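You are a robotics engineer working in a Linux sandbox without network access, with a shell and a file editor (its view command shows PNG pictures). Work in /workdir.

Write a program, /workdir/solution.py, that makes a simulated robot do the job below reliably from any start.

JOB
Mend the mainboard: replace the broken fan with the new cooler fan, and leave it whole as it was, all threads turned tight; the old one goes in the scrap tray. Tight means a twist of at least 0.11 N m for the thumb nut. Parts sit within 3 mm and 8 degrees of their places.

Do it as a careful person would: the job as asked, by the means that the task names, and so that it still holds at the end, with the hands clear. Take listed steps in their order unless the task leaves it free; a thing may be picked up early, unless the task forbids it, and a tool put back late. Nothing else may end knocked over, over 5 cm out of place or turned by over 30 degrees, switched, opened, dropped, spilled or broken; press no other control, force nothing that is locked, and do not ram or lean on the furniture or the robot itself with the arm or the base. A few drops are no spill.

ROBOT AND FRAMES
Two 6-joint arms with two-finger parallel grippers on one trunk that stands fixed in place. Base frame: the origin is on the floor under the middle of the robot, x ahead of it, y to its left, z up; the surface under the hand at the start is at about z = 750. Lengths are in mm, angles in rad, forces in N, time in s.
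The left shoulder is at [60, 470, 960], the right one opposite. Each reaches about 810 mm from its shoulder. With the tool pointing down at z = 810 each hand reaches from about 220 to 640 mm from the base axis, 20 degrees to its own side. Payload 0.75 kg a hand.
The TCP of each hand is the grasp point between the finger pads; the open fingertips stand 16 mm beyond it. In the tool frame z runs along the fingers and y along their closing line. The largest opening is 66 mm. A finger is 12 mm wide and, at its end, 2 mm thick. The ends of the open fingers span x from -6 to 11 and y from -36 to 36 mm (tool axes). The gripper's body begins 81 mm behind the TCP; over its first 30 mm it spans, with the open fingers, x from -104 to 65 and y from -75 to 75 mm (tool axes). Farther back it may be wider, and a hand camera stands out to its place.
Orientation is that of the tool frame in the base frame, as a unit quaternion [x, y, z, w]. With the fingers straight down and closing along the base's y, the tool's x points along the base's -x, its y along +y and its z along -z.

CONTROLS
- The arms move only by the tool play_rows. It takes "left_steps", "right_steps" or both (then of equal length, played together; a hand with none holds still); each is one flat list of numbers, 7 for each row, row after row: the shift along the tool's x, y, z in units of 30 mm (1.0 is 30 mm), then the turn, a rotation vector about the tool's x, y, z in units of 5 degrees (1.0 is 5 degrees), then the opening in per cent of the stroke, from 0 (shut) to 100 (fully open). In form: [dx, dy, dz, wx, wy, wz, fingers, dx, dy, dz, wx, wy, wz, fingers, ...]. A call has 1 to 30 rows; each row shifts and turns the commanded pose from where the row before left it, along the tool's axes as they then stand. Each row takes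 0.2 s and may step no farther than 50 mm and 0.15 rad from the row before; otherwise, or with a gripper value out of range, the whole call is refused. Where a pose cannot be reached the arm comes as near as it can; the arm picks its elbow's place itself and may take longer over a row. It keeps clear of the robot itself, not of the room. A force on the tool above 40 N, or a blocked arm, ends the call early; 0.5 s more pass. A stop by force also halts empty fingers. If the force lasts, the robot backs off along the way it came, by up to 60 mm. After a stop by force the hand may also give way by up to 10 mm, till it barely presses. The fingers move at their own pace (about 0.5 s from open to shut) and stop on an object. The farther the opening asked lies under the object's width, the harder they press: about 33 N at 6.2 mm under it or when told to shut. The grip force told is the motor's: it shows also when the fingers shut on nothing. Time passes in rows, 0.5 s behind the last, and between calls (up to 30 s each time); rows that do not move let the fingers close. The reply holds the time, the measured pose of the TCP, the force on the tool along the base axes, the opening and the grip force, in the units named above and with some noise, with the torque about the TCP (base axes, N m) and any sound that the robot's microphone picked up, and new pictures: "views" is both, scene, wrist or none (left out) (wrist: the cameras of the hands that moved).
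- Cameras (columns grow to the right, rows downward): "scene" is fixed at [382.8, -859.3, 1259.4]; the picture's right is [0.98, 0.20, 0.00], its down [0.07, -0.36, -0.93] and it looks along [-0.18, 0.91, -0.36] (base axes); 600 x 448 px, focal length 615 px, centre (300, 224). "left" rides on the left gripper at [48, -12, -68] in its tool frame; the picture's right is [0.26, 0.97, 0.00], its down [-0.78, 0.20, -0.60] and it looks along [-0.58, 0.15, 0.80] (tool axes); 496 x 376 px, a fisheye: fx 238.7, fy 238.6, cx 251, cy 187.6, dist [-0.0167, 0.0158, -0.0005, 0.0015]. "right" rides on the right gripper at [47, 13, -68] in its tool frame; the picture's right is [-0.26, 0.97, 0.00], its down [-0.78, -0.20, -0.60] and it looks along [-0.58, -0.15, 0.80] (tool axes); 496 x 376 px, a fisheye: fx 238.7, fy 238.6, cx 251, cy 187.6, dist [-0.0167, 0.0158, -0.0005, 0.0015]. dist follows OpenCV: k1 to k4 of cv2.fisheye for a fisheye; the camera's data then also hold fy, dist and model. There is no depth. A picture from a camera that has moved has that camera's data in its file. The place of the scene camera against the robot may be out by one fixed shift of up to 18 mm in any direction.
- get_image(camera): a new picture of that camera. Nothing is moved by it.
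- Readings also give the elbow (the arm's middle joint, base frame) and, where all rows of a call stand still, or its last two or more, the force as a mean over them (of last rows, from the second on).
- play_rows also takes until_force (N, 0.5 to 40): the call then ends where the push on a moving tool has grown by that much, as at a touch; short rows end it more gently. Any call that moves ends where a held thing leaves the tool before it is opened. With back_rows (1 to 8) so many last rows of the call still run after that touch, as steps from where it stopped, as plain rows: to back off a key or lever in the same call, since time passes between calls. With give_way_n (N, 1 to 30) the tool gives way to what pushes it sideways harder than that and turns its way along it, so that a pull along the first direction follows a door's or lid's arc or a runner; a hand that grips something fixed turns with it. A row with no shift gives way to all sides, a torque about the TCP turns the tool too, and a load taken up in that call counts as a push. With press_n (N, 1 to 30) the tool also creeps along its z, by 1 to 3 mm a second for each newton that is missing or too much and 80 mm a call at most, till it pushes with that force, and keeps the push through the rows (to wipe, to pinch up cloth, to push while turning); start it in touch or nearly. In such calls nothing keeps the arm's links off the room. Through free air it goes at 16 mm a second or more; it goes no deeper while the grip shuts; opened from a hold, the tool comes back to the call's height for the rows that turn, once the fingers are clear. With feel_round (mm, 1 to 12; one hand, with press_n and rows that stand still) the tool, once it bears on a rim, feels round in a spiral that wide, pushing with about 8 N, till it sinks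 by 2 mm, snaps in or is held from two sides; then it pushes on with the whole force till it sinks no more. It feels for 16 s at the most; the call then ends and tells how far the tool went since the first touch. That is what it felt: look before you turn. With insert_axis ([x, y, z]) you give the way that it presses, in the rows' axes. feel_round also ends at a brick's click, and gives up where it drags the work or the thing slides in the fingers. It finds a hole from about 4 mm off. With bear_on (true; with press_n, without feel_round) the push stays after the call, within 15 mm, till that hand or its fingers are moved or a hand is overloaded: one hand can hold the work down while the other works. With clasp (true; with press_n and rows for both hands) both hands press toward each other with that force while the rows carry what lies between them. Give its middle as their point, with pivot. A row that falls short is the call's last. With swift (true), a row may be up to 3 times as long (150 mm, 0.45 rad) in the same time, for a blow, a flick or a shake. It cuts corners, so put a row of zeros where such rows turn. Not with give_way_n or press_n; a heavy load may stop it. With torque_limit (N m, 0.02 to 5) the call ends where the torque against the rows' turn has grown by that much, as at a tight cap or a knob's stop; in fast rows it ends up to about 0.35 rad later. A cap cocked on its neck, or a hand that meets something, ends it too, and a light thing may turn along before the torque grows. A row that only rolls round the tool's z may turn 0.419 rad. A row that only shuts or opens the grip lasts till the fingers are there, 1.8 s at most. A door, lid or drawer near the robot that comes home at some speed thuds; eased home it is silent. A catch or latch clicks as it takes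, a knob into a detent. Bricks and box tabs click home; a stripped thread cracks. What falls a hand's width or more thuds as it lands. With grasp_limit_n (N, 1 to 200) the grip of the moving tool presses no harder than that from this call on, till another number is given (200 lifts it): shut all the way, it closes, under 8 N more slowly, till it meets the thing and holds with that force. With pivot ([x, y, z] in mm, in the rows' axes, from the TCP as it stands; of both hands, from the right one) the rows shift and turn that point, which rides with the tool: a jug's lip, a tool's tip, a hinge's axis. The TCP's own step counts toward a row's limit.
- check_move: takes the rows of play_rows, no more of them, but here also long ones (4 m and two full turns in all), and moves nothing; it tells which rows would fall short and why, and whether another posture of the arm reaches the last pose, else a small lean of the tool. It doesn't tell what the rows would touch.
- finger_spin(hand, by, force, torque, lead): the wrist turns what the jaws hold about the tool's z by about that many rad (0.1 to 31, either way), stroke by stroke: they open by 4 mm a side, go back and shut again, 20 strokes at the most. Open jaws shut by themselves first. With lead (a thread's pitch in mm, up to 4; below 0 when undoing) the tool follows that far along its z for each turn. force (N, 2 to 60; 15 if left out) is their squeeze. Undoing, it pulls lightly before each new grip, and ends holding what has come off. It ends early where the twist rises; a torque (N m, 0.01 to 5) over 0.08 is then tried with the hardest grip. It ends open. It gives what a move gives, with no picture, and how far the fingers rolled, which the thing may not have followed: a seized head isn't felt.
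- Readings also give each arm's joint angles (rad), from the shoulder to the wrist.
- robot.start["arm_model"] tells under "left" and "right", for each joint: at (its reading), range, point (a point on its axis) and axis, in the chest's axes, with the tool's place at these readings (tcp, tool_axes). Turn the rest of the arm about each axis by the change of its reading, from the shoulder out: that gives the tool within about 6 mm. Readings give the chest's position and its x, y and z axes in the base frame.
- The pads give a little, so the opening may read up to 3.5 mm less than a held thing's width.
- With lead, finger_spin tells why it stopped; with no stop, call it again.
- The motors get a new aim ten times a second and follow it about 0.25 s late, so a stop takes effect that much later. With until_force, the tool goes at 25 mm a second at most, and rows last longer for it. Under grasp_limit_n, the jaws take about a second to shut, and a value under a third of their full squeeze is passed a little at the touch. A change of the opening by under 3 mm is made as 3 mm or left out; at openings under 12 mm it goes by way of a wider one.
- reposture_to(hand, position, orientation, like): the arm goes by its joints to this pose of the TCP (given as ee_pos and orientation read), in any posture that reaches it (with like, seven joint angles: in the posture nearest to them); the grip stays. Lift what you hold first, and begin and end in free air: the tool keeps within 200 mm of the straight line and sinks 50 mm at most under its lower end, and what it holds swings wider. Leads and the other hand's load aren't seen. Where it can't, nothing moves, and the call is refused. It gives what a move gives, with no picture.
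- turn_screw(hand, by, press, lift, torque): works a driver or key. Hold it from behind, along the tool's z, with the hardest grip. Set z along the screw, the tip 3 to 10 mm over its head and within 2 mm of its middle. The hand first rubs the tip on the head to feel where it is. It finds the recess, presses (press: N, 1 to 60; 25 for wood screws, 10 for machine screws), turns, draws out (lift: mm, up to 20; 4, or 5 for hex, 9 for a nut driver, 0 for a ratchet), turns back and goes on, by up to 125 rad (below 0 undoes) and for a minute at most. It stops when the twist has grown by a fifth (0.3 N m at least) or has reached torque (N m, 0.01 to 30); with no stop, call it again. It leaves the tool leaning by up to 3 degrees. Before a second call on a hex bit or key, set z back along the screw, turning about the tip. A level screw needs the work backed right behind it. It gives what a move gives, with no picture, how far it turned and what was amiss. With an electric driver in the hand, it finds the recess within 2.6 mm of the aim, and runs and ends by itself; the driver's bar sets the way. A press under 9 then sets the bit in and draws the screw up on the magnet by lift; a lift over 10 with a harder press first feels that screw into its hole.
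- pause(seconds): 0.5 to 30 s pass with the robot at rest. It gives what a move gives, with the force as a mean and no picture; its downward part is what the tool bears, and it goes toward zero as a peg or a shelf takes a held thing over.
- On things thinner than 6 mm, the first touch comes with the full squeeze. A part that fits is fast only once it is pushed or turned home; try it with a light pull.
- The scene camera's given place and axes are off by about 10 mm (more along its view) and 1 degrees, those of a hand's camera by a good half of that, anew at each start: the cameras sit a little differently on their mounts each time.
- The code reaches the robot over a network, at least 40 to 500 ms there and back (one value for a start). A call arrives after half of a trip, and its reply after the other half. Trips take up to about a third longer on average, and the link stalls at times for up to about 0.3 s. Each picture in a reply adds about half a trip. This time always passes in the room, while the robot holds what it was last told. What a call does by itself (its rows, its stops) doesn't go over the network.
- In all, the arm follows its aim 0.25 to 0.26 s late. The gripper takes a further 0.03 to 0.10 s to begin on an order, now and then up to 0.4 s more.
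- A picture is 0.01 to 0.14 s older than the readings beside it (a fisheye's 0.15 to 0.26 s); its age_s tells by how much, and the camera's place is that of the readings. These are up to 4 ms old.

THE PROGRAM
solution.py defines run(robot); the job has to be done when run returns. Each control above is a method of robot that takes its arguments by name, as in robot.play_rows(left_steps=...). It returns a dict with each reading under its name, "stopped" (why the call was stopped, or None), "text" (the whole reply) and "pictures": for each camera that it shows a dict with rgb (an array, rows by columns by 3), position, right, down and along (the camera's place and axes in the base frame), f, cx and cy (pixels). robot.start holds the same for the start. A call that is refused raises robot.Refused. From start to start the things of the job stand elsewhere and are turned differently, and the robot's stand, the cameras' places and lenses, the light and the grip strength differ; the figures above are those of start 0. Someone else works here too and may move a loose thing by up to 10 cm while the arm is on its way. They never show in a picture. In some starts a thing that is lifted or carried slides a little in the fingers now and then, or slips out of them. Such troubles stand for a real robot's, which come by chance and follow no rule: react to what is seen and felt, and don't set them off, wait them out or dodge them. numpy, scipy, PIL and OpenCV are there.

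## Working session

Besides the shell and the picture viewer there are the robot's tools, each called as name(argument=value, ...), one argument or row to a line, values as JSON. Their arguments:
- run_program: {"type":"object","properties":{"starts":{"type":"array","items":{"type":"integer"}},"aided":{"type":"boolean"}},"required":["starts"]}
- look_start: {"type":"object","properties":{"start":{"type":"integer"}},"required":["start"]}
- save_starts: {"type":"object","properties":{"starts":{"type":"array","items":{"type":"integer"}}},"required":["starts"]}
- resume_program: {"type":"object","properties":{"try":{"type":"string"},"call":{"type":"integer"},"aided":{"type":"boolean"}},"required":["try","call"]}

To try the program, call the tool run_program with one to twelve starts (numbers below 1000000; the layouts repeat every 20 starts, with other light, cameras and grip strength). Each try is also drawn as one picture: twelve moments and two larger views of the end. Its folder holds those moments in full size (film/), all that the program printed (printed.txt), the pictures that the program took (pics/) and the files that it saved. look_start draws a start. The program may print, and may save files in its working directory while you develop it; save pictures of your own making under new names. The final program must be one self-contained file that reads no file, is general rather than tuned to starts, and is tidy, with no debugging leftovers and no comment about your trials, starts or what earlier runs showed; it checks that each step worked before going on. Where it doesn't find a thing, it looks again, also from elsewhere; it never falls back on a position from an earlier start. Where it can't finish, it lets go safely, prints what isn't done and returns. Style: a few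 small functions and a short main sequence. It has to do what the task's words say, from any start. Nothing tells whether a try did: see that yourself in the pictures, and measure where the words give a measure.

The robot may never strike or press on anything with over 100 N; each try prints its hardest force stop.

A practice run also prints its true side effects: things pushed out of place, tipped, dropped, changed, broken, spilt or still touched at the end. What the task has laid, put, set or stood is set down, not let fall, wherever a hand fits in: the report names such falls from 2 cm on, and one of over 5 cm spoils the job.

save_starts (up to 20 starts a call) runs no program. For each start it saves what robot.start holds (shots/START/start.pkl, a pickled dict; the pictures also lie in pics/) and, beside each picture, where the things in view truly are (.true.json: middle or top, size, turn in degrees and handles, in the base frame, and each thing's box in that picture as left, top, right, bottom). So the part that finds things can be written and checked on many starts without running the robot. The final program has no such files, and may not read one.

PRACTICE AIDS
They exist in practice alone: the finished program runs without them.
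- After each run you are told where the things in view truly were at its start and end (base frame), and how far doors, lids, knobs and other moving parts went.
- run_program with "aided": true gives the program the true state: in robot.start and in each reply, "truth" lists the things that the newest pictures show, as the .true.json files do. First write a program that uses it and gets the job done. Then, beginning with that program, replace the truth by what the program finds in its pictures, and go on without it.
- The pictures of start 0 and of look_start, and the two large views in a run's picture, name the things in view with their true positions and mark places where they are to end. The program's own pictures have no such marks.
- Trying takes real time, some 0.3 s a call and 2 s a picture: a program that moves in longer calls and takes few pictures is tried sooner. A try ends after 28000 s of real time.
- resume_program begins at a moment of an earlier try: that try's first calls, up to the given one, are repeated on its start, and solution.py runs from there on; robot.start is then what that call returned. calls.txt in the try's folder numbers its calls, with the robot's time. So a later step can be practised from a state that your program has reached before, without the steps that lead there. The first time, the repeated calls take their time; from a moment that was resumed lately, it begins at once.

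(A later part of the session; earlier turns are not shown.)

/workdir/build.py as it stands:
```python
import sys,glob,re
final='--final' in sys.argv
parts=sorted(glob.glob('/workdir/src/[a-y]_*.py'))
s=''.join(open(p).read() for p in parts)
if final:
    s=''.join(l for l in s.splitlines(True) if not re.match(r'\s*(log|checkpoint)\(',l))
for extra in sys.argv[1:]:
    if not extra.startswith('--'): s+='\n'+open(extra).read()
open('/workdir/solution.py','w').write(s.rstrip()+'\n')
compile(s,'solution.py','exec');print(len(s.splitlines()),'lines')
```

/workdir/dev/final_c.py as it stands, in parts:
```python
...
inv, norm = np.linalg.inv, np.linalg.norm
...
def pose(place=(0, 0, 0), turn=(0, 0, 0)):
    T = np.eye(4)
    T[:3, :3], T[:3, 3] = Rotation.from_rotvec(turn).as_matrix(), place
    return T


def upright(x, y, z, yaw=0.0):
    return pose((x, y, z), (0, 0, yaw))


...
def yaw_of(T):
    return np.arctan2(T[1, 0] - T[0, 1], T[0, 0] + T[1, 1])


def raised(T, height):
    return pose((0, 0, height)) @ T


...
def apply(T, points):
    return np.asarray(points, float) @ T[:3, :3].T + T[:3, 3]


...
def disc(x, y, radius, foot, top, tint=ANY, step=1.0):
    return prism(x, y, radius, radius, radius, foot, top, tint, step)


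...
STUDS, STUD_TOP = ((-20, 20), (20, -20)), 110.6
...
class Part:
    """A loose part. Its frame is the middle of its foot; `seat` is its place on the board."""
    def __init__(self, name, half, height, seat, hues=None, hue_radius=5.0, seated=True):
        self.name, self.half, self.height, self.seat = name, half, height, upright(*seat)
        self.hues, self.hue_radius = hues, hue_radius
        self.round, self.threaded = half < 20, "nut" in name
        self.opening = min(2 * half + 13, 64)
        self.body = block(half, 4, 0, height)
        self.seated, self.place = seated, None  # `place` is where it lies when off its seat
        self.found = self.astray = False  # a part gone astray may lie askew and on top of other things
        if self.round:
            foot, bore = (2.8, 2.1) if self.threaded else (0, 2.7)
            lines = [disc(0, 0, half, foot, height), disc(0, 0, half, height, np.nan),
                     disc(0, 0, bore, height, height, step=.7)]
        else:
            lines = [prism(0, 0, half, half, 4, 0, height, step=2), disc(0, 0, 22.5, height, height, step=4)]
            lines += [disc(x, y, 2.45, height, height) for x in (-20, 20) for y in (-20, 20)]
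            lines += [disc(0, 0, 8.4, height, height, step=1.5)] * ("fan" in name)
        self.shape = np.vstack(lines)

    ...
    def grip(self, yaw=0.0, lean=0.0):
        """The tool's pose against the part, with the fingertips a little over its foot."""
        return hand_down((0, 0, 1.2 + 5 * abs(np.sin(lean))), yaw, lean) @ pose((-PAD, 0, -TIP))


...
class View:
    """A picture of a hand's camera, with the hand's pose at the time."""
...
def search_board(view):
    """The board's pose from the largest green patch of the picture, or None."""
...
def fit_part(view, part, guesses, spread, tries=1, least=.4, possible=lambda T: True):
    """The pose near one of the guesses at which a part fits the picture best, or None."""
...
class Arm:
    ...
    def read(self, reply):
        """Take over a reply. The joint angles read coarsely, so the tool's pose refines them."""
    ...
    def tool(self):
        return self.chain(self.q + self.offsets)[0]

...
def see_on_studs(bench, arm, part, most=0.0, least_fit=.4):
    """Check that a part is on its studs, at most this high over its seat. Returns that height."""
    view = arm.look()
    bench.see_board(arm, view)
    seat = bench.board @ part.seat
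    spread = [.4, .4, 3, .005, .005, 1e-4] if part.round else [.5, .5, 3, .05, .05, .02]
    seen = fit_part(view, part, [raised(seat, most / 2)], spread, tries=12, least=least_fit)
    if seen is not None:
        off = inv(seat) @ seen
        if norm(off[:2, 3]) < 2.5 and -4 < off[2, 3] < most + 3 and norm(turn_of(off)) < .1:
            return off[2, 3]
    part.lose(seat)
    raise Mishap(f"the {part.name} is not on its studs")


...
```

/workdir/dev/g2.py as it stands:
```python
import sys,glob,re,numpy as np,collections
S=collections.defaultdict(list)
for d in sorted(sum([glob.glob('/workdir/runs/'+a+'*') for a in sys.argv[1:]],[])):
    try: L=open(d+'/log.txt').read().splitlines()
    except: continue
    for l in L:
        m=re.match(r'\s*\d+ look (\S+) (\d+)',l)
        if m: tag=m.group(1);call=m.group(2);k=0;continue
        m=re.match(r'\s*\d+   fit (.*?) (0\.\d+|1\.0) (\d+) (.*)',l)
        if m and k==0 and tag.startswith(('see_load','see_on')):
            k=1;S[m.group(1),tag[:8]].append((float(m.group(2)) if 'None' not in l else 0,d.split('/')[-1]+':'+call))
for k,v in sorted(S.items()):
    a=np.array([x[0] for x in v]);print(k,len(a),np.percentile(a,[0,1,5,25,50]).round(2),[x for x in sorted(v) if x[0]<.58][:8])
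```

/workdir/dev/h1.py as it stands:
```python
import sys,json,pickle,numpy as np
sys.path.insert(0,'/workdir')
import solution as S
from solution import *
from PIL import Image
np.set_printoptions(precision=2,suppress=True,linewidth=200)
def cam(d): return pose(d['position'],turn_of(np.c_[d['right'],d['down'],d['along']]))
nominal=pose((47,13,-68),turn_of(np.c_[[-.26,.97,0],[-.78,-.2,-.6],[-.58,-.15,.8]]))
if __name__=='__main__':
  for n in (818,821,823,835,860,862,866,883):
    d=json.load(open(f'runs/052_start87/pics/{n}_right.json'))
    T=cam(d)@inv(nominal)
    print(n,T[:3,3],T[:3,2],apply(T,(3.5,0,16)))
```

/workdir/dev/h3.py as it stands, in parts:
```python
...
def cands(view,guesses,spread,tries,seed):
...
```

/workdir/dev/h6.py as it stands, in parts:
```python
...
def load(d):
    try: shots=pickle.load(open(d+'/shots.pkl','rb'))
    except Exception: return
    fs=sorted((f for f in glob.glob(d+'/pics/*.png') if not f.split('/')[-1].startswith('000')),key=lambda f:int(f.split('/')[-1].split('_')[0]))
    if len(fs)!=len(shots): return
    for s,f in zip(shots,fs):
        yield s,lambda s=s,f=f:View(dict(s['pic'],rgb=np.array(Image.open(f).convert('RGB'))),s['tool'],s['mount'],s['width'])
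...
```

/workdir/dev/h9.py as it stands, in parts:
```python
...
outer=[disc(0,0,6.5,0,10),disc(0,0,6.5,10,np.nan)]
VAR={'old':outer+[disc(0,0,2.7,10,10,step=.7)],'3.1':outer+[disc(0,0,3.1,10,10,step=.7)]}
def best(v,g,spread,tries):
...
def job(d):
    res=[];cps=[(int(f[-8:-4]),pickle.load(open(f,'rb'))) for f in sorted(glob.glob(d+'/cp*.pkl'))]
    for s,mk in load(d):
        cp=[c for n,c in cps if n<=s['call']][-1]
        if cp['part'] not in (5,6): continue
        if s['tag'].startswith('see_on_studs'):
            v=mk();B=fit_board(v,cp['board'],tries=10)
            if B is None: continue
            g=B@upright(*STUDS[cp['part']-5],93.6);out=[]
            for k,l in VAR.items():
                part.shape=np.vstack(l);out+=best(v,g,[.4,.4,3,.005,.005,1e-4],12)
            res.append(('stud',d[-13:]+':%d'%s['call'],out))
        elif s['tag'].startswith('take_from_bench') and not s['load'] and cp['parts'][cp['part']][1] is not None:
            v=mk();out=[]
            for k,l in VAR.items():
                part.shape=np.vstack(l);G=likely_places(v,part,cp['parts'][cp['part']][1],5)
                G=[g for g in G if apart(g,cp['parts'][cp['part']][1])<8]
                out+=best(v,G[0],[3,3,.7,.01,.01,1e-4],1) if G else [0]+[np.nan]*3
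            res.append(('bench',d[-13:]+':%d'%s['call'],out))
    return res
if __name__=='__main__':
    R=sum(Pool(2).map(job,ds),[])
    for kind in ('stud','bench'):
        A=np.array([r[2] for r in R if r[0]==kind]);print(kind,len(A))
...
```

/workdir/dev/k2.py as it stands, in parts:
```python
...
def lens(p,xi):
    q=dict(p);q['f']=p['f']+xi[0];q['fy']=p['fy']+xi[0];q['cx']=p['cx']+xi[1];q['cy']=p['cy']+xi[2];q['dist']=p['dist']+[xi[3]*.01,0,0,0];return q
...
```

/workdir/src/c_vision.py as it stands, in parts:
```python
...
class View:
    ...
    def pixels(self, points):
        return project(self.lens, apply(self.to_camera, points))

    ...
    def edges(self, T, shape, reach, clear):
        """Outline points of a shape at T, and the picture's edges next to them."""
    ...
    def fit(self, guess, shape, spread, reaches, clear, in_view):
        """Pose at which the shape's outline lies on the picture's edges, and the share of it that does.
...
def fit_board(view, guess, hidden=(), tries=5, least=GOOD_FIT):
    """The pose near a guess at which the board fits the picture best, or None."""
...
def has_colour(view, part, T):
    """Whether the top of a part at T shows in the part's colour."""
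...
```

```bash
cd /workdir; python3 - <<'E'
s=open('dev/h9.py').read()
s=s.replace("if n<=s['call']]","if n<s['call'] or n==0]")
s=s.replace("VAR={'old':outer+[disc(0,0,2.7,10,10,step=.7)],'3.1':outer+[disc(0,0,3.1,10,10,step=.7)]}",
"VAR={f'{r} {st}':outer+[disc(0,0,r,10,10,step=st)] for r,st in ((2.7,.7),(2.9,.7),(3.0,.7),(3.1,.7),(2.9,1),(3.0,1),(3.0,1.5))};VAR['none']=outer")
s=s.replace("""    return res
if __name__""","""        elif s['load']=='spacer' and s['tag'].startswith(('see_load','set_down','take_from_bench')):
            v=mk();out=[]
            part.shape=np.vstack(VAR['3.1 0.7']);g=v.tool@s['held']
            g=max((v.fit(g@pose(o),part.shape,[2,2,2,.01,.08,1e-4],(6,4,3,2,1.5),v.whole,.9) for o in ((0,0,0),(-2,.7,5),(0,0,-3))),key=lambda x:x[1])[0]
            for k,l in VAR.items():
                part.shape=np.vstack(l);C=cands(v,[raised(g,-k) for k in (0,3,6)],[2,2,2,.01,.08,1e-4],3,1)
                c=C[C[:,2].argmax()];out+=[c[2],*c[4:7]]
            res.append(('hand',d[-13:]+':%d'%s['call'],out))
    return res
if __name__""")
s=s[:s.index("    for kind in")]+"""    for kind in ('stud','bench','hand'):
        A=np.array([r[2] for r in R if r[0]==kind]);print(kind,len(A))
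        for j,k in enumerate(VAR):
            j*=4;print('  %-8s'%k,np.percentile(A[:,j],[0,2,5,25,50]),np.nanmean(A[:,j+1:j+4],0),np.nanstd(A[:,j+1:j+4],0),'>2:',(abs(A[:,j+3])>2).sum(),'>3.5',(abs(A[:,j+3])>3.5).sum())
"""
open('dev/h9.py','w').write(s)
E
export OMP_NUM_THREADS=1; time python3 dev/h9.py
```

```text
stud 100
  2.7 0.7  [0.52 0.55 0.58 0.65 0.7 ] [-0.09  0.04  0.42] [0.3  0.27 0.71] >2: 1 >3.5 0
  2.9 0.7  [0.55 0.56 0.59 0.64 0.7 ] [-0.09  0.03  0.43] [0.27 0.3  0.65] >2: 1 >3.5 0
  3.0 0.7  [0.56 0.57 0.58 0.64 0.7 ] [-0.09  0.04  0.43] [0.25 0.28 0.74] >2: 2 >3.5 0
  3.1 0.7  [0.51 0.55 0.57 0.65 0.69] [-0.07  0.04  0.29] [0.28 0.26 0.99] >2: 1 >3.5 1
  2.9 1    [0.56 0.59 0.61 0.66 0.71] [-0.08  0.04  0.43] [0.25 0.27 0.68] >2: 2 >3.5 0
  3.0 1    [0.56 0.59 0.6  0.68 0.71] [-0.06  0.04  0.36] [0.23 0.28 0.69] >2: 0 >3.5 0
  3.0 1.5  [0.6  0.63 0.63 0.69 0.74] [-0.07  0.04  0.38] [0.23 0.27 0.66] >2: 2 >3.5 0
  none     [0.6  0.64 0.69 0.72 0.81] [-0.09  0.06  0.43] [0.22 0.24 0.59] >2: 2 >3.5 0
bench 154
  2.7 0.7  [0.   0.7  0.72 0.77 0.8 ] [ 0.47 -0.2  -0.03] [0.4  0.3  0.15] >2: 0 >3.5 0
  2.9 0.7  [0.   0.65 0.68 0.74 0.78] [ 0.53 -0.21 -0.06] [0.4  0.33 0.16] >2: 0 >3.5 0
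  3.0 0.7  [0.   0.62 0.66 0.73 0.78] [ 0.51 -0.18 -0.08] [0.4  0.33 0.15] >2: 0 >3.5 0
  3.1 0.7  [0.   0.59 0.63 0.73 0.79] [ 0.5  -0.2  -0.08] [0.41 0.33 0.15] >2: 0 >3.5 0
  2.9 1    [0.   0.67 0.71 0.76 0.81] [ 0.5  -0.19 -0.06] [0.42 0.33 0.16] >2: 0 >3.5 0
  3.0 1    [0.   0.66 0.68 0.76 0.81] [ 0.5  -0.19 -0.07] [0.41 0.34 0.15] >2: 0 >3.5 0
  3.0 1.5  [0.   0.67 0.71 0.79 0.84] [ 0.45 -0.16 -0.07] [0.45 0.32 0.15] >2: 0 >3.5 0
  none     [0.   0.69 0.77 0.84 0.88] [ 0.34 -0.12 -0.05] [0.54 0.34 0.15] >2: 0 >3.5 0
hand 387
  2.7 0.7  [0.54 0.59 0.63 0.68 0.71] [ 0.14 -0.05 -0.33] [0.56 0.23 1.27] >2: 16 >3.5 16
  2.9 0.7  [0.55 0.64 0.68 0.74 0.79] [ 0.01 -0.01 -0.03] [0.3  0.13 0.67] >2: 3 >3.5 3
  3.0 0.7  [0.59 0.66 0.71 0.79 0.84] [-0.   -0.02  0.01] [0.16 0.07 0.26] >2: 0 >3.5 0
  3.1 0.7  [0.6  0.67 0.71 0.8  0.85] [ 0.05 -0.04 -0.1 ] [0.15 0.06 0.25] >2: 0 >3.5 0
  2.9 1    [0.58 0.64 0.69 0.77 0.81] [ 0.04 -0.03 -0.09] [0.36 0.17 0.8 ] >2: 4 >3.5 4
  3.0 1    [0.62 0.67 0.71 0.8  0.85] [ 0.02 -0.03 -0.04] [0.15 0.06 0.26] >2: 0 >3.5 0
  3.0 1.5  [0.6  0.66 0.72 0.81 0.86] [ 0.03 -0.03 -0.07] [0.16 0.07 0.28] >2: 0 >3.5 0
  none     [0.54 0.67 0.72 0.83 0.88] [ 0.06 -0.03 -0.14] [0.18 0.07 0.31] >2: 0 >3.5 0
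real	1m54.025s
user	3m40.367s
sys	0m0.927s
```

```bash
cd /workdir; grep -n "foot, bore" -A2 src/*.py; python3 - <<'E'
import glob
for f in glob.glob('/workdir/src/*.py'):
    s=open(f).read()
    if 'foot, bore = ' in s:
        s=s.replace("foot, bore = (2.8, 2.1) if self.threaded else (0, 2.7)","foot, bore, step = (2.8, 2.1, .7) if self.threaded else (0, 3.0, 1.5)").replace("disc(0, 0, bore, height, height, step=.7)","disc(0, 0, bore, height, height, step=step)")
        open(f,'w').write(s);print(f)
E
python3 build.py --final; diff solution.py dev/final_c.py
cat > dev/h10.py <<'E'
exec(open('/workdir/dev/h1.py').read().split("if __name__")[0])
new=Part("spacer", 6.5, 10, (0,0,93.6), (30, 75), 4.6)
old=Part("spacer", 6.5, 10, (0,0,93.6), (30, 75), 4.6);old.shape=np.vstack([disc(0,0,6.5,0,10),disc(0,0,6.5,10,np.nan),disc(0,0,2.7,10,10,step=.7)])
def view(run,n,w=26):
    d=json.load(open(f'runs/{run}/pics/{n}_right.json'));d['rgb']=np.array(Image.open(f'runs/{run}/pics/{n}_right.png').convert('RGB'))
    return View(d,cam(d)@inv(nominal),nominal,w)
for run,n,k in (('052_start85',260,0),('052_start85',266,0),('052_start87',835,1),('052_start87',841,1),('052_start87',835,0),('052_start87',883,1),('052_start87',821,1)):
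    v=view(run,n);B=search_board(v)
    if B is None: print(run,n,'no board');continue
    seat=B@upright(*STUDS[k],93.6)
    for p,nm in ((old,'old'),(new,'new')):
        r=[]
        for least in (.4,.6):
            ok=0
            for i in range(40):
                T=fit_part(v,p,[seat],[.4,.4,3,.005,.005,1e-4],12,least)
                if T is not None:
                    off=inv(seat)@T;ok+=norm(off[:2,3])<2.5 and -4<off[2,3]<3
            r.append(ok)
        print(run,n,k,nm,r)
v=view('052_start87',818,12);g=v.tool@inv(new.grip())
g=fit_part(v,new,[g],[3,3,1,.01,.08,1e-4],40);held=inv(v.tool)@g;print(held[:3,3])
for n in (821,823):
  v=view('052_start87',n,12)
  for p,nm in ((old,'old'),(new,'new')):
    o=np.array([(inv(v.tool@held)@fit_part(v,p,[raised(v.tool@held,-s) for s in (0,3,6)],[2,2,2,.01,.08,1e-4],15))[:3,3] for i in range(20)])
    print(n,nm,o.mean(0),'jumps',(abs(o[:,2])>2).sum())
E
python3 dev/h10.py
```

```text
src/b_models.py:92:            foot, bore = (2.8, 2.1) if self.threaded else (0, 2.7)
src/b_models.py-93-            lines = [disc(0, 0, half, foot, height), disc(0, 0, half, height, np.nan),
src/b_models.py-94-                     disc(0, 0, bore, height, height, step=.7)]
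/workdir/src/b_models.py
1169 lines
149c149
<             foot, bore, step = (2.8, 2.1, .7) if self.threaded else (0, 3.0, 1.5)
---
>             foot, bore = (2.8, 2.1) if self.threaded else (0, 2.7)
151c151
<                      disc(0, 0, bore, height, height, step=step)]
---
>                      disc(0, 0, bore, height, height, step=.7)]
052_start85 260 no board
052_start85 266 no board
052_start87 835 1 old [0, 0]
052_start87 835 1 new [np.int64(3), 0]
052_start87 841 1 old [0, 0]
052_start87 841 1 new [0, 0]
052_start87 835 0 old [np.int64(0), np.int64(0)]
052_start87 835 0 new [np.int64(0), np.int64(0)]
052_start87 883 1 old [np.int64(40), np.int64(40)]
052_start87 883 1 new [np.int64(40), np.int64(40)]
052_start87 821 1 old [0, 0]
052_start87 821 1 new [0, 0]
[ 0.36 -8.01 17.68]
821 old [ 4.25 -1.89 -5.17] jumps 18
821 new [ 4.99 -2.05 -5.59] jumps 20
823 old [ 4.94 -2.1  -5.53] jumps 20
823 new [ 5.1  -2.14 -5.58] jumps 20
```

```bash
cd /workdir; cat > dev/h11.py <<'E'
exec(open('/workdir/dev/h10.py').read().split("for run,n,k")[0])
def draw(v,p,T,txt,box=(200,135)):
    Z=7;im=cv2.resize(v.lens['rgb'][box[1]:box[1]+64,box[0]:box[0]+56,::-1],None,fx=Z,fy=Z,interpolation=cv2.INTER_CUBIC)
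    P,uv,ac,sh=v.edges(T,p.shape,1.5,v.whole);px=v.pixels(apply(T,P))
    for a,b in zip(px,uv): cv2.circle(im,tuple(((a-box+.5)*Z).astype(int)),2,(0,255,0) if norm(a-b)<.7 else (0,0,255),-1)
    cv2.putText(im,txt,(3,14),0,.5,(255,0,255),1);return im
rows=[];rng=np.random.default_rng(0)
for p in (old,new):
  row=[]
  for n in (818,821,823,866):
    v=view('052_start87',n,12);g=v.tool@pose((3.5,-8,17))@pose(turn=(0,np.pi,0));C=[]
    for i in range(150):
        T,sh=v.fit(g@pose(rng.normal(size=3)*[3,2,4]),p.shape,[2,2,2,.01,.08,1e-4],(6,4,3,2,1.5),v.whole,.9);C.append((sh,T))
    C.sort(key=lambda c:-c[0]);A=np.array([[c[0],*(inv(v.tool)@c[1])[:3,3]] for c in C if c[0]>.5])
    print(n,[ (z,A[(A[:,3]>z)&(A[:,3]<=z+2),0].max().round(2)) for z in range(10,32,2) if ((A[:,3]>z)&(A[:,3]<=z+2)).any()])
    row.append(draw(v,p,C[0][1],f'{n} {C[0][0]:.2f} {A[0,1:]}'))
  rows.append(np.hstack(row))
cv2.imwrite('v/z.png',np.vstack(rows))
E
python3 dev/h11.py | sed 's/np.float64//g'; python3 dev/g2.py 051 040 041 | cut -c1-330
```

```text
818 [(20, (0.52)), (22, (0.57)), (24, (0.53))]
('air duct', 'see_load') 82 [0.79 0.8  0.82 0.84 0.86] []
('air duct', 'see_on_s') 39 [0.7  0.7  0.71 0.8  0.85] []
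('broken fan', 'see_load') 27 [0.78 0.79 0.8  0.82 0.85] []
('broken fan', 'see_on_s') 12 [0.56 0.57 0.59 0.68 0.72] [(0.56, '051_start70:386')]
('cooler fan', 'see_load') 58 [0.67 0.67 0.68 0.72 0.77] []
('cooler fan', 'see_on_s') 27 [0.56 0.58 0.64 0.71 0.75] [(0.56, '051_start70:539')]
('dust filter', 'see_load') 82 [0.8  0.82 0.84 0.86 0.88] []
('dust filter', 'see_on_s') 39 [0.72 0.72 0.76 0.82 0.86] []
('grille', 'see_load') 87 [0.64 0.66 0.69 0.77 0.81] []
('grille', 'see_on_s') 39 [0.65 0.65 0.68 0.71 0.74] []
('spacer', 'see_load') 166 [0.   0.54 0.6  0.68 0.71] [(0, '051_start62:228'), (0.51, '051_start62:771'), (0.55, '051_start62:774'), (0.55, '051_start62:842')]
('spacer', 'see_on_s') 78 [0.54 0.54 0.57 0.65 0.69] [(0.54, '051_start62:252'), (0.54, '051_start74:727'), (0.56, '051_start72:252'), (0.57, '051_start67:243'), (0.57, '051_start71:274')]
('thumb nut', 'see_load') 165 [0.65 0.7  0.73 0.82 0.85] []
('thumb nut', 'see_on_s') 1059 [0.67 0.72 0.75 0.82 0.86] []Traceback (most recent call last):
  File "/workdir/dev/h11.py", line 15, in <module>
    print(n,[ (z,A[(A[:,3]>z)&(A[:,3]<=z+2),0].max().round(2)) for z in range(10,32,2) if ((A[:,3]>z)&(A[:,3]<=z+2)).any()])
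                                                                                            ~^^^^^
IndexError: too many indices for array: array is 1-dimensional, but 2 were indexed
```

View /workdir/v/z.png

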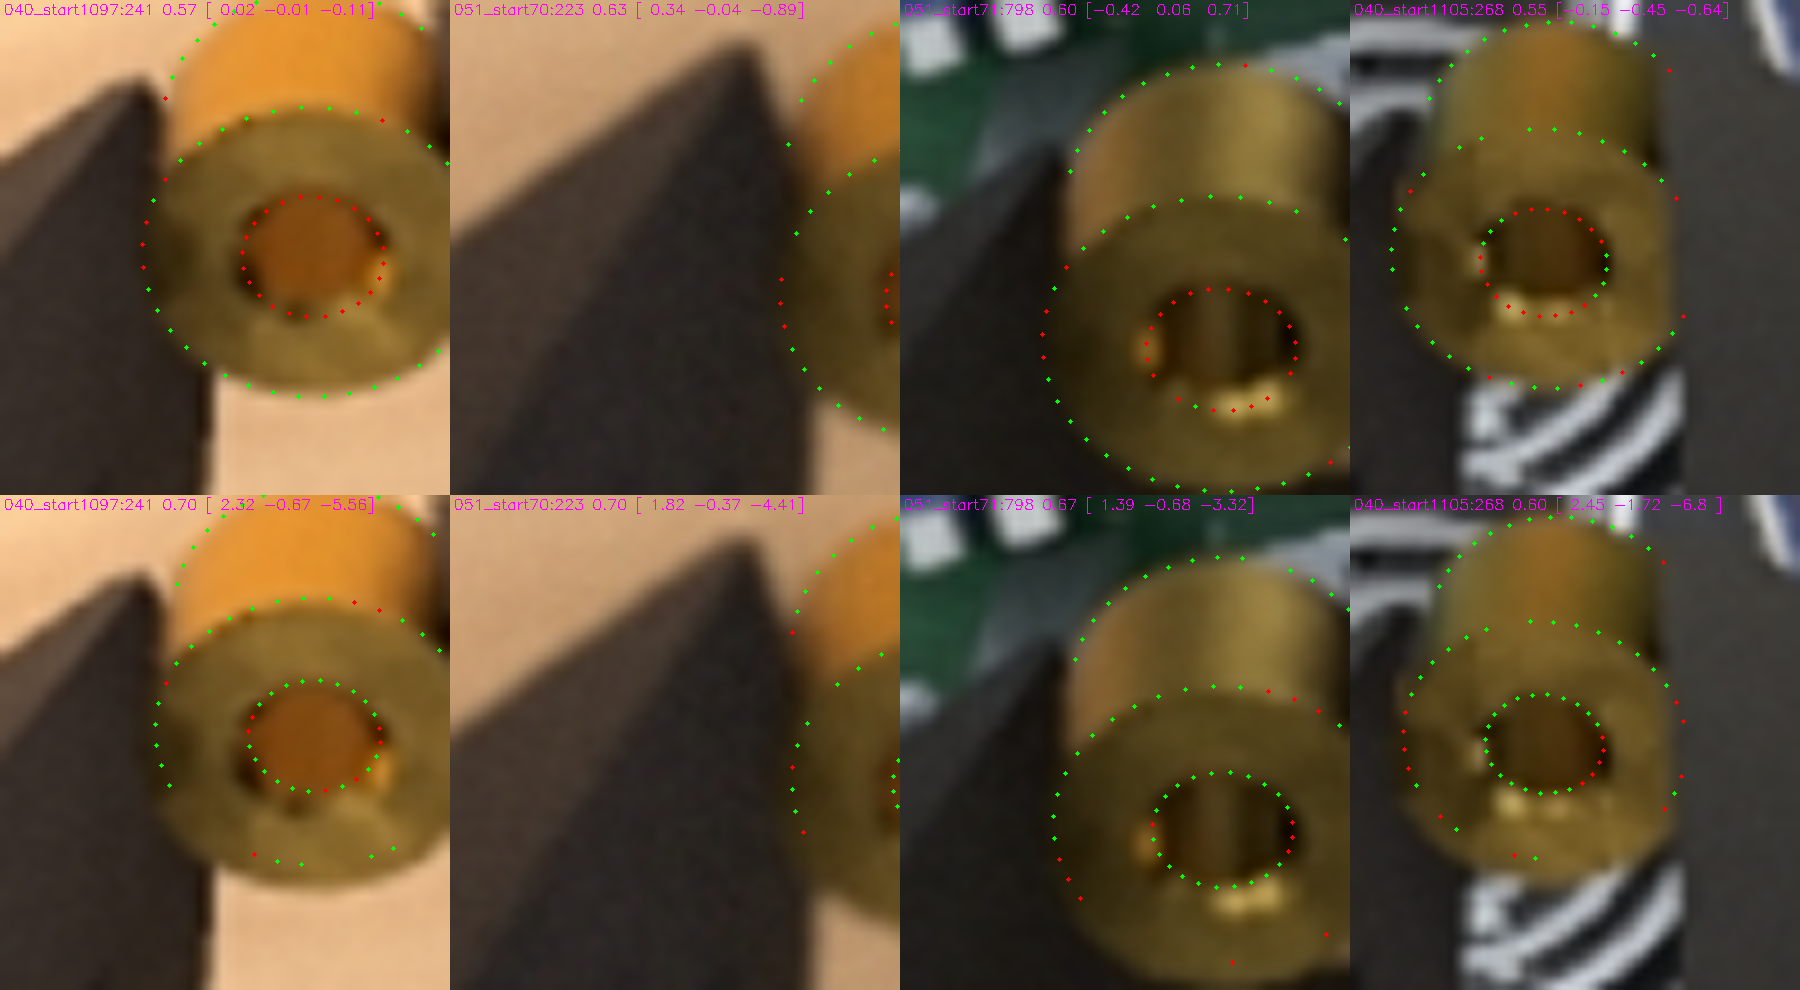

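```bash
cd /workdir; python3 - <<'E'
s=open('dev/h11.py').read()
s=s.replace("g=v.tool@pose((3.5,-8,17))@pose(turn=(0,np.pi,0));C=[]","""uv=np.array([228.,175.])-(v.lens['cx'],v.lens['cy']);r=norm(uv)/v.lens['f'];ray=np.r_[np.sin(r)*uv/norm(uv),np.cos(r)];C=[]""")
s=s.replace("T,sh=v.fit(g@pose(rng.normal(size=3)*[3,2,4]),","g=upright(*apply(v.camera,ray*rng.uniform(85,112))-(0,0,10))\n        T,sh=v.fit(g@pose(rng.normal(size=3)*[1,1,0]),").replace("range(10,32,2)","range(10,42,2)")
open('dev/h11.py','w').write(s)
E
python3 dev/h11.py | sed 's/np.float64//g'
```

```text
818 [(22, (0.59)), (24, (0.56)), (26, (0.52)), (28, (0.55)), (30, (0.64)), (32, (0.65)), (34, (0.58))]
821 [(18, (0.51)), (22, (0.56)), (24, (0.6)), (26, (0.58)), (28, (0.54)), (30, (0.59)), (32, (0.58))]
823 [(22, (0.6)), (24, (0.63)), (26, (0.63)), (28, (0.55)), (30, (0.57)), (32, (0.59))]
866 [(16, (0.51)), (20, (0.51)), (24, (0.59)), (26, (0.72)), (28, (0.71)), (30, (0.6)), (32, (0.62)), (34, (0.61))]
818 [(18, (0.53)), (22, (0.76)), (24, (0.77)), (26, (0.73)), (28, (0.58)), (32, (0.59)), (34, (0.59))]
821 [(18, (0.53)), (20, (0.57)), (22, (0.69)), (24, (0.74)), (26, (0.69)), (28, (0.54)), (30, (0.56)), (32, (0.59)), (34, (0.62))]
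823 [(22, (0.7)), (24, (0.73)), (26, (0.7)), (28, (0.61)), (30, (0.59)), (32, (0.63)), (34, (0.61))]
866 [(22, (0.53)), (24, (0.53)), (26, (0.76)), (28, (0.74)), (30, (0.56)), (34, (0.53))]
```

View /workdir/v/z.png

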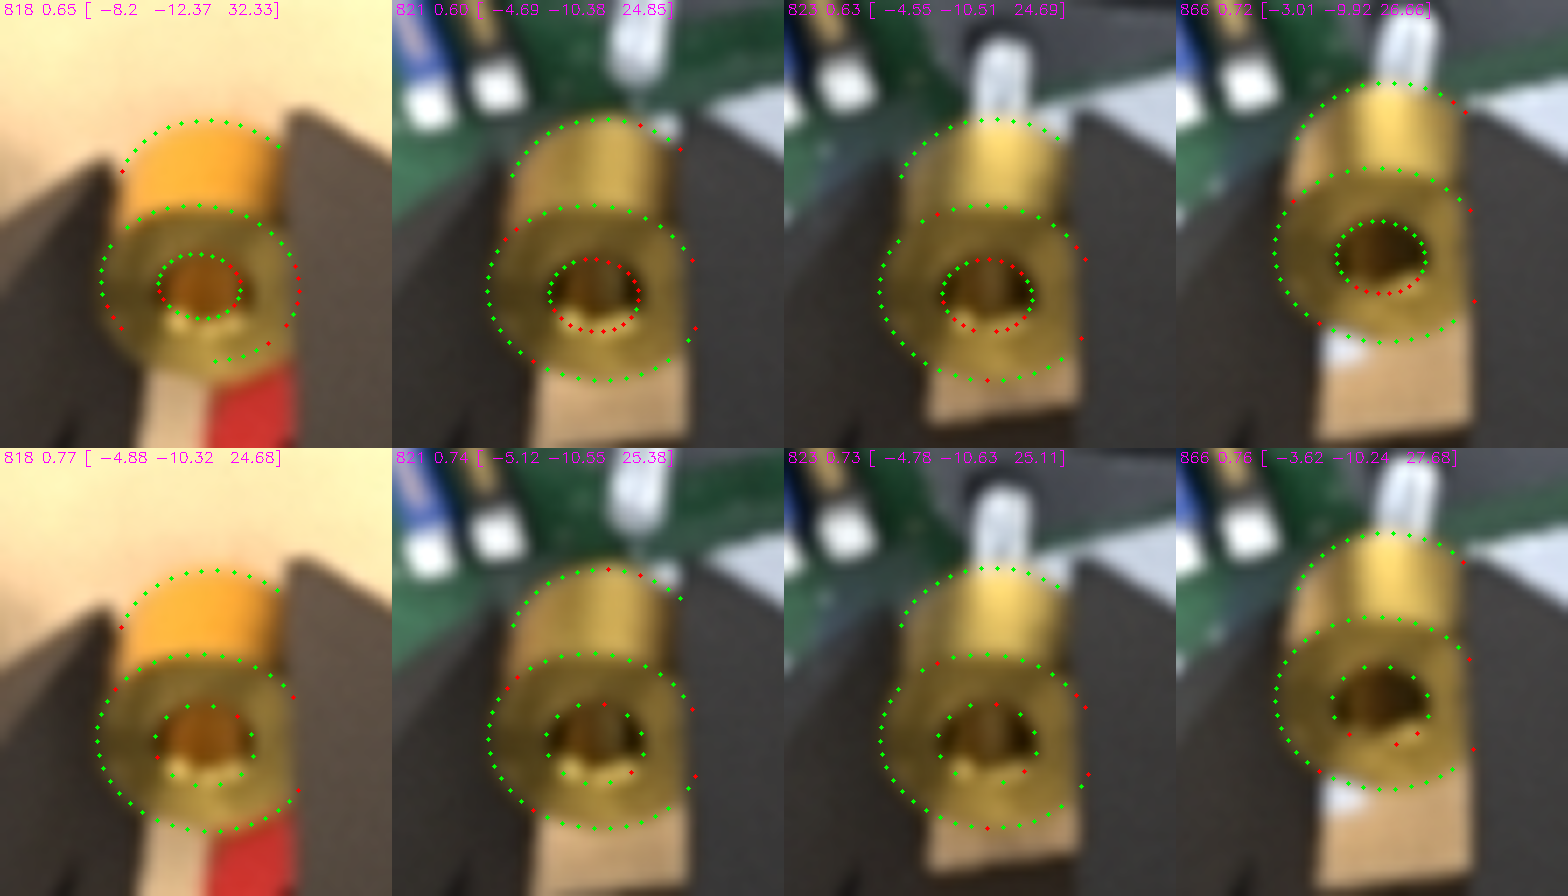

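```bash
cd /workdir; cat > dev/h12.py <<'E'
exec(open('/workdir/dev/h10.py').read().split("for run,n,k")[0])
rng=np.random.default_rng(0);sp=[.4,.4,3,.005,.005,1e-4]
for run,n,k in (('052_start85',260,0),('052_start85',266,0),('052_start87',835,1),('052_start87',841,1),('052_start87',835,0),('052_start87',883,1)):
    v=view(run,n);B=search_board(v)
    if B is None:
        c=v.tool[:3,3]
        for i in range(60):
            g=upright(c[0],c[1],750,yaw_of(v.tool@pose(turn=(0,np.pi,0))))@pose((20-3.5,-20,0))@pose(rng.normal(size=3)*[10,10,10])
            B=fit_board(v,g,tries=10,least=.6)
            if B is not None: break
    seat=B@upright(*STUDS[k],93.6)
    for p,nm in ((old,'old'),(new,'new')):
        C=[]
        for i in range(200):
            T,sh=v.fit(seat@pose(*np.reshape(rng.normal(size=6)*sp,(2,3))),p.shape,sp,(6,4,3,2,1.5),v.whole,.9)
            o=(inv(seat)@T)[:3,3];C.append([sh*has_colour(v,p,T),*o,norm(o[:2])<2.5 and -4<o[2]<3,sh])
        C=np.array(C);a=C[C[:,4]>0];b=C[C[:,4]==0]
        print(run,n,k,nm,'in',a[a[:,0].argmax()],(a[:,0]>.4).mean().round(2),'out',b[b[:,0].argmax()] if len(b) else None)
E
python3 dev/h12.py
```

```text
052_start85 260 0 old in [ 0.7  -0.83  0.37  1.82  1.    0.7 ] 1.0 out [  0.61  -0.1    0.2  -11.4    0.     0.61]
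052_start85 260 0 new in [ 0.73 -0.49  0.12  1.24  1.    0.73] 1.0 out [ 0.59 -0.45  0.35 -9.89  0.    0.59]
052_start85 266 0 old in [ 0.68 -0.39  0.38  0.95  1.    0.68] 1.0 out [ 0.54 -0.54  0.44 -9.59  0.    0.54]
052_start85 266 0 new in [ 0.67 -0.42  0.22  1.02  1.    0.67] 1.0 out [ 0.53 -0.66 -0.36 -9.09  0.    0.53]
052_start87 835 1 old in [ 0.34 -0.01  0.38  0.1   1.    0.34] 0.0 out [  0.39  -0.16   0.31 -10.61   0.     0.39]
052_start87 835 1 new in [ 0.41 -0.15  1.   -0.8   1.    0.41] 0.02 out [  0.37  -0.98   0.22 -10.49   0.     0.37]
052_start87 841 1 old in [ 0.35  0.74  0.16 -3.73  1.    0.35] 0.0 out [  0.3   -0.27   0.4  -10.71   0.     0.3 ]
052_start87 841 1 new in [ 0.38  0.69  0.67 -3.4   1.    0.38] 0.0 out [ 0.39  0.99  0.24 -4.42  0.    0.39]
052_start87 835 0 old in [ 0.63 -0.09  0.3   2.89  1.    0.63] 1.0 out [ 0.66 -0.15  0.11  3.84  0.    0.66]
052_start87 835 0 new in [0.76 0.07 0.38 2.58 1.   0.76] 1.0 out [ 0.75 -0.05  0.27  3.11  0.    0.75]
052_start87 883 1 old in [ 0.72 -0.15  0.44  0.02  1.    0.72] 1.0 out [0.4  0.38 0.08 7.   0.   0.4 ]
052_start87 883 1 new in [ 0.77 -0.42  0.37  0.52  1.    0.77] 1.0 out [ 0.42 -0.12  0.32  8.77  0.    0.42]
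```

```bash
cd /workdir; python3 - <<'E'
import glob
for f in glob.glob('/workdir/src/*.py'):
    s=open(f).read()
    a="""    seen = fit_part(view, part, [raised(seat, most / 2)], spread, tries=12, least=least_fit)
"""
    if a in s:
        s=s.replace(a,"""    least = max(least_fit, .5) if part.round else least_fit
    seen = fit_part(view, part, [raised(seat, most / 2)], spread, tries=12, least=least)
""")
        open(f,'w').write(s);print(f)
E
python3 build.py --final; diff solution.py dev/final_c.py; cp solution.py dev/final_d.py; python3 -c "import solution"
```

```text
/workdir/src/g_handling.py
1170 lines
149c149
<             foot, bore, step = (2.8, 2.1, .7) if self.threaded else (0, 3.0, 1.5)
---
>             foot, bore = (2.8, 2.1) if self.threaded else (0, 2.7)
151c151
<                      disc(0, 0, bore, height, height, step=step)]
---
>                      disc(0, 0, bore, height, height, step=.7)]
973,974c973
<     least = max(least_fit, .5) if part.round else least_fit
<     seen = fit_part(view, part, [raised(seat, most / 2)], spread, tries=12, least=least)
---
>     seen = fit_part(view, part, [raised(seat, most / 2)], spread, tries=12, least=least_fit)
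```

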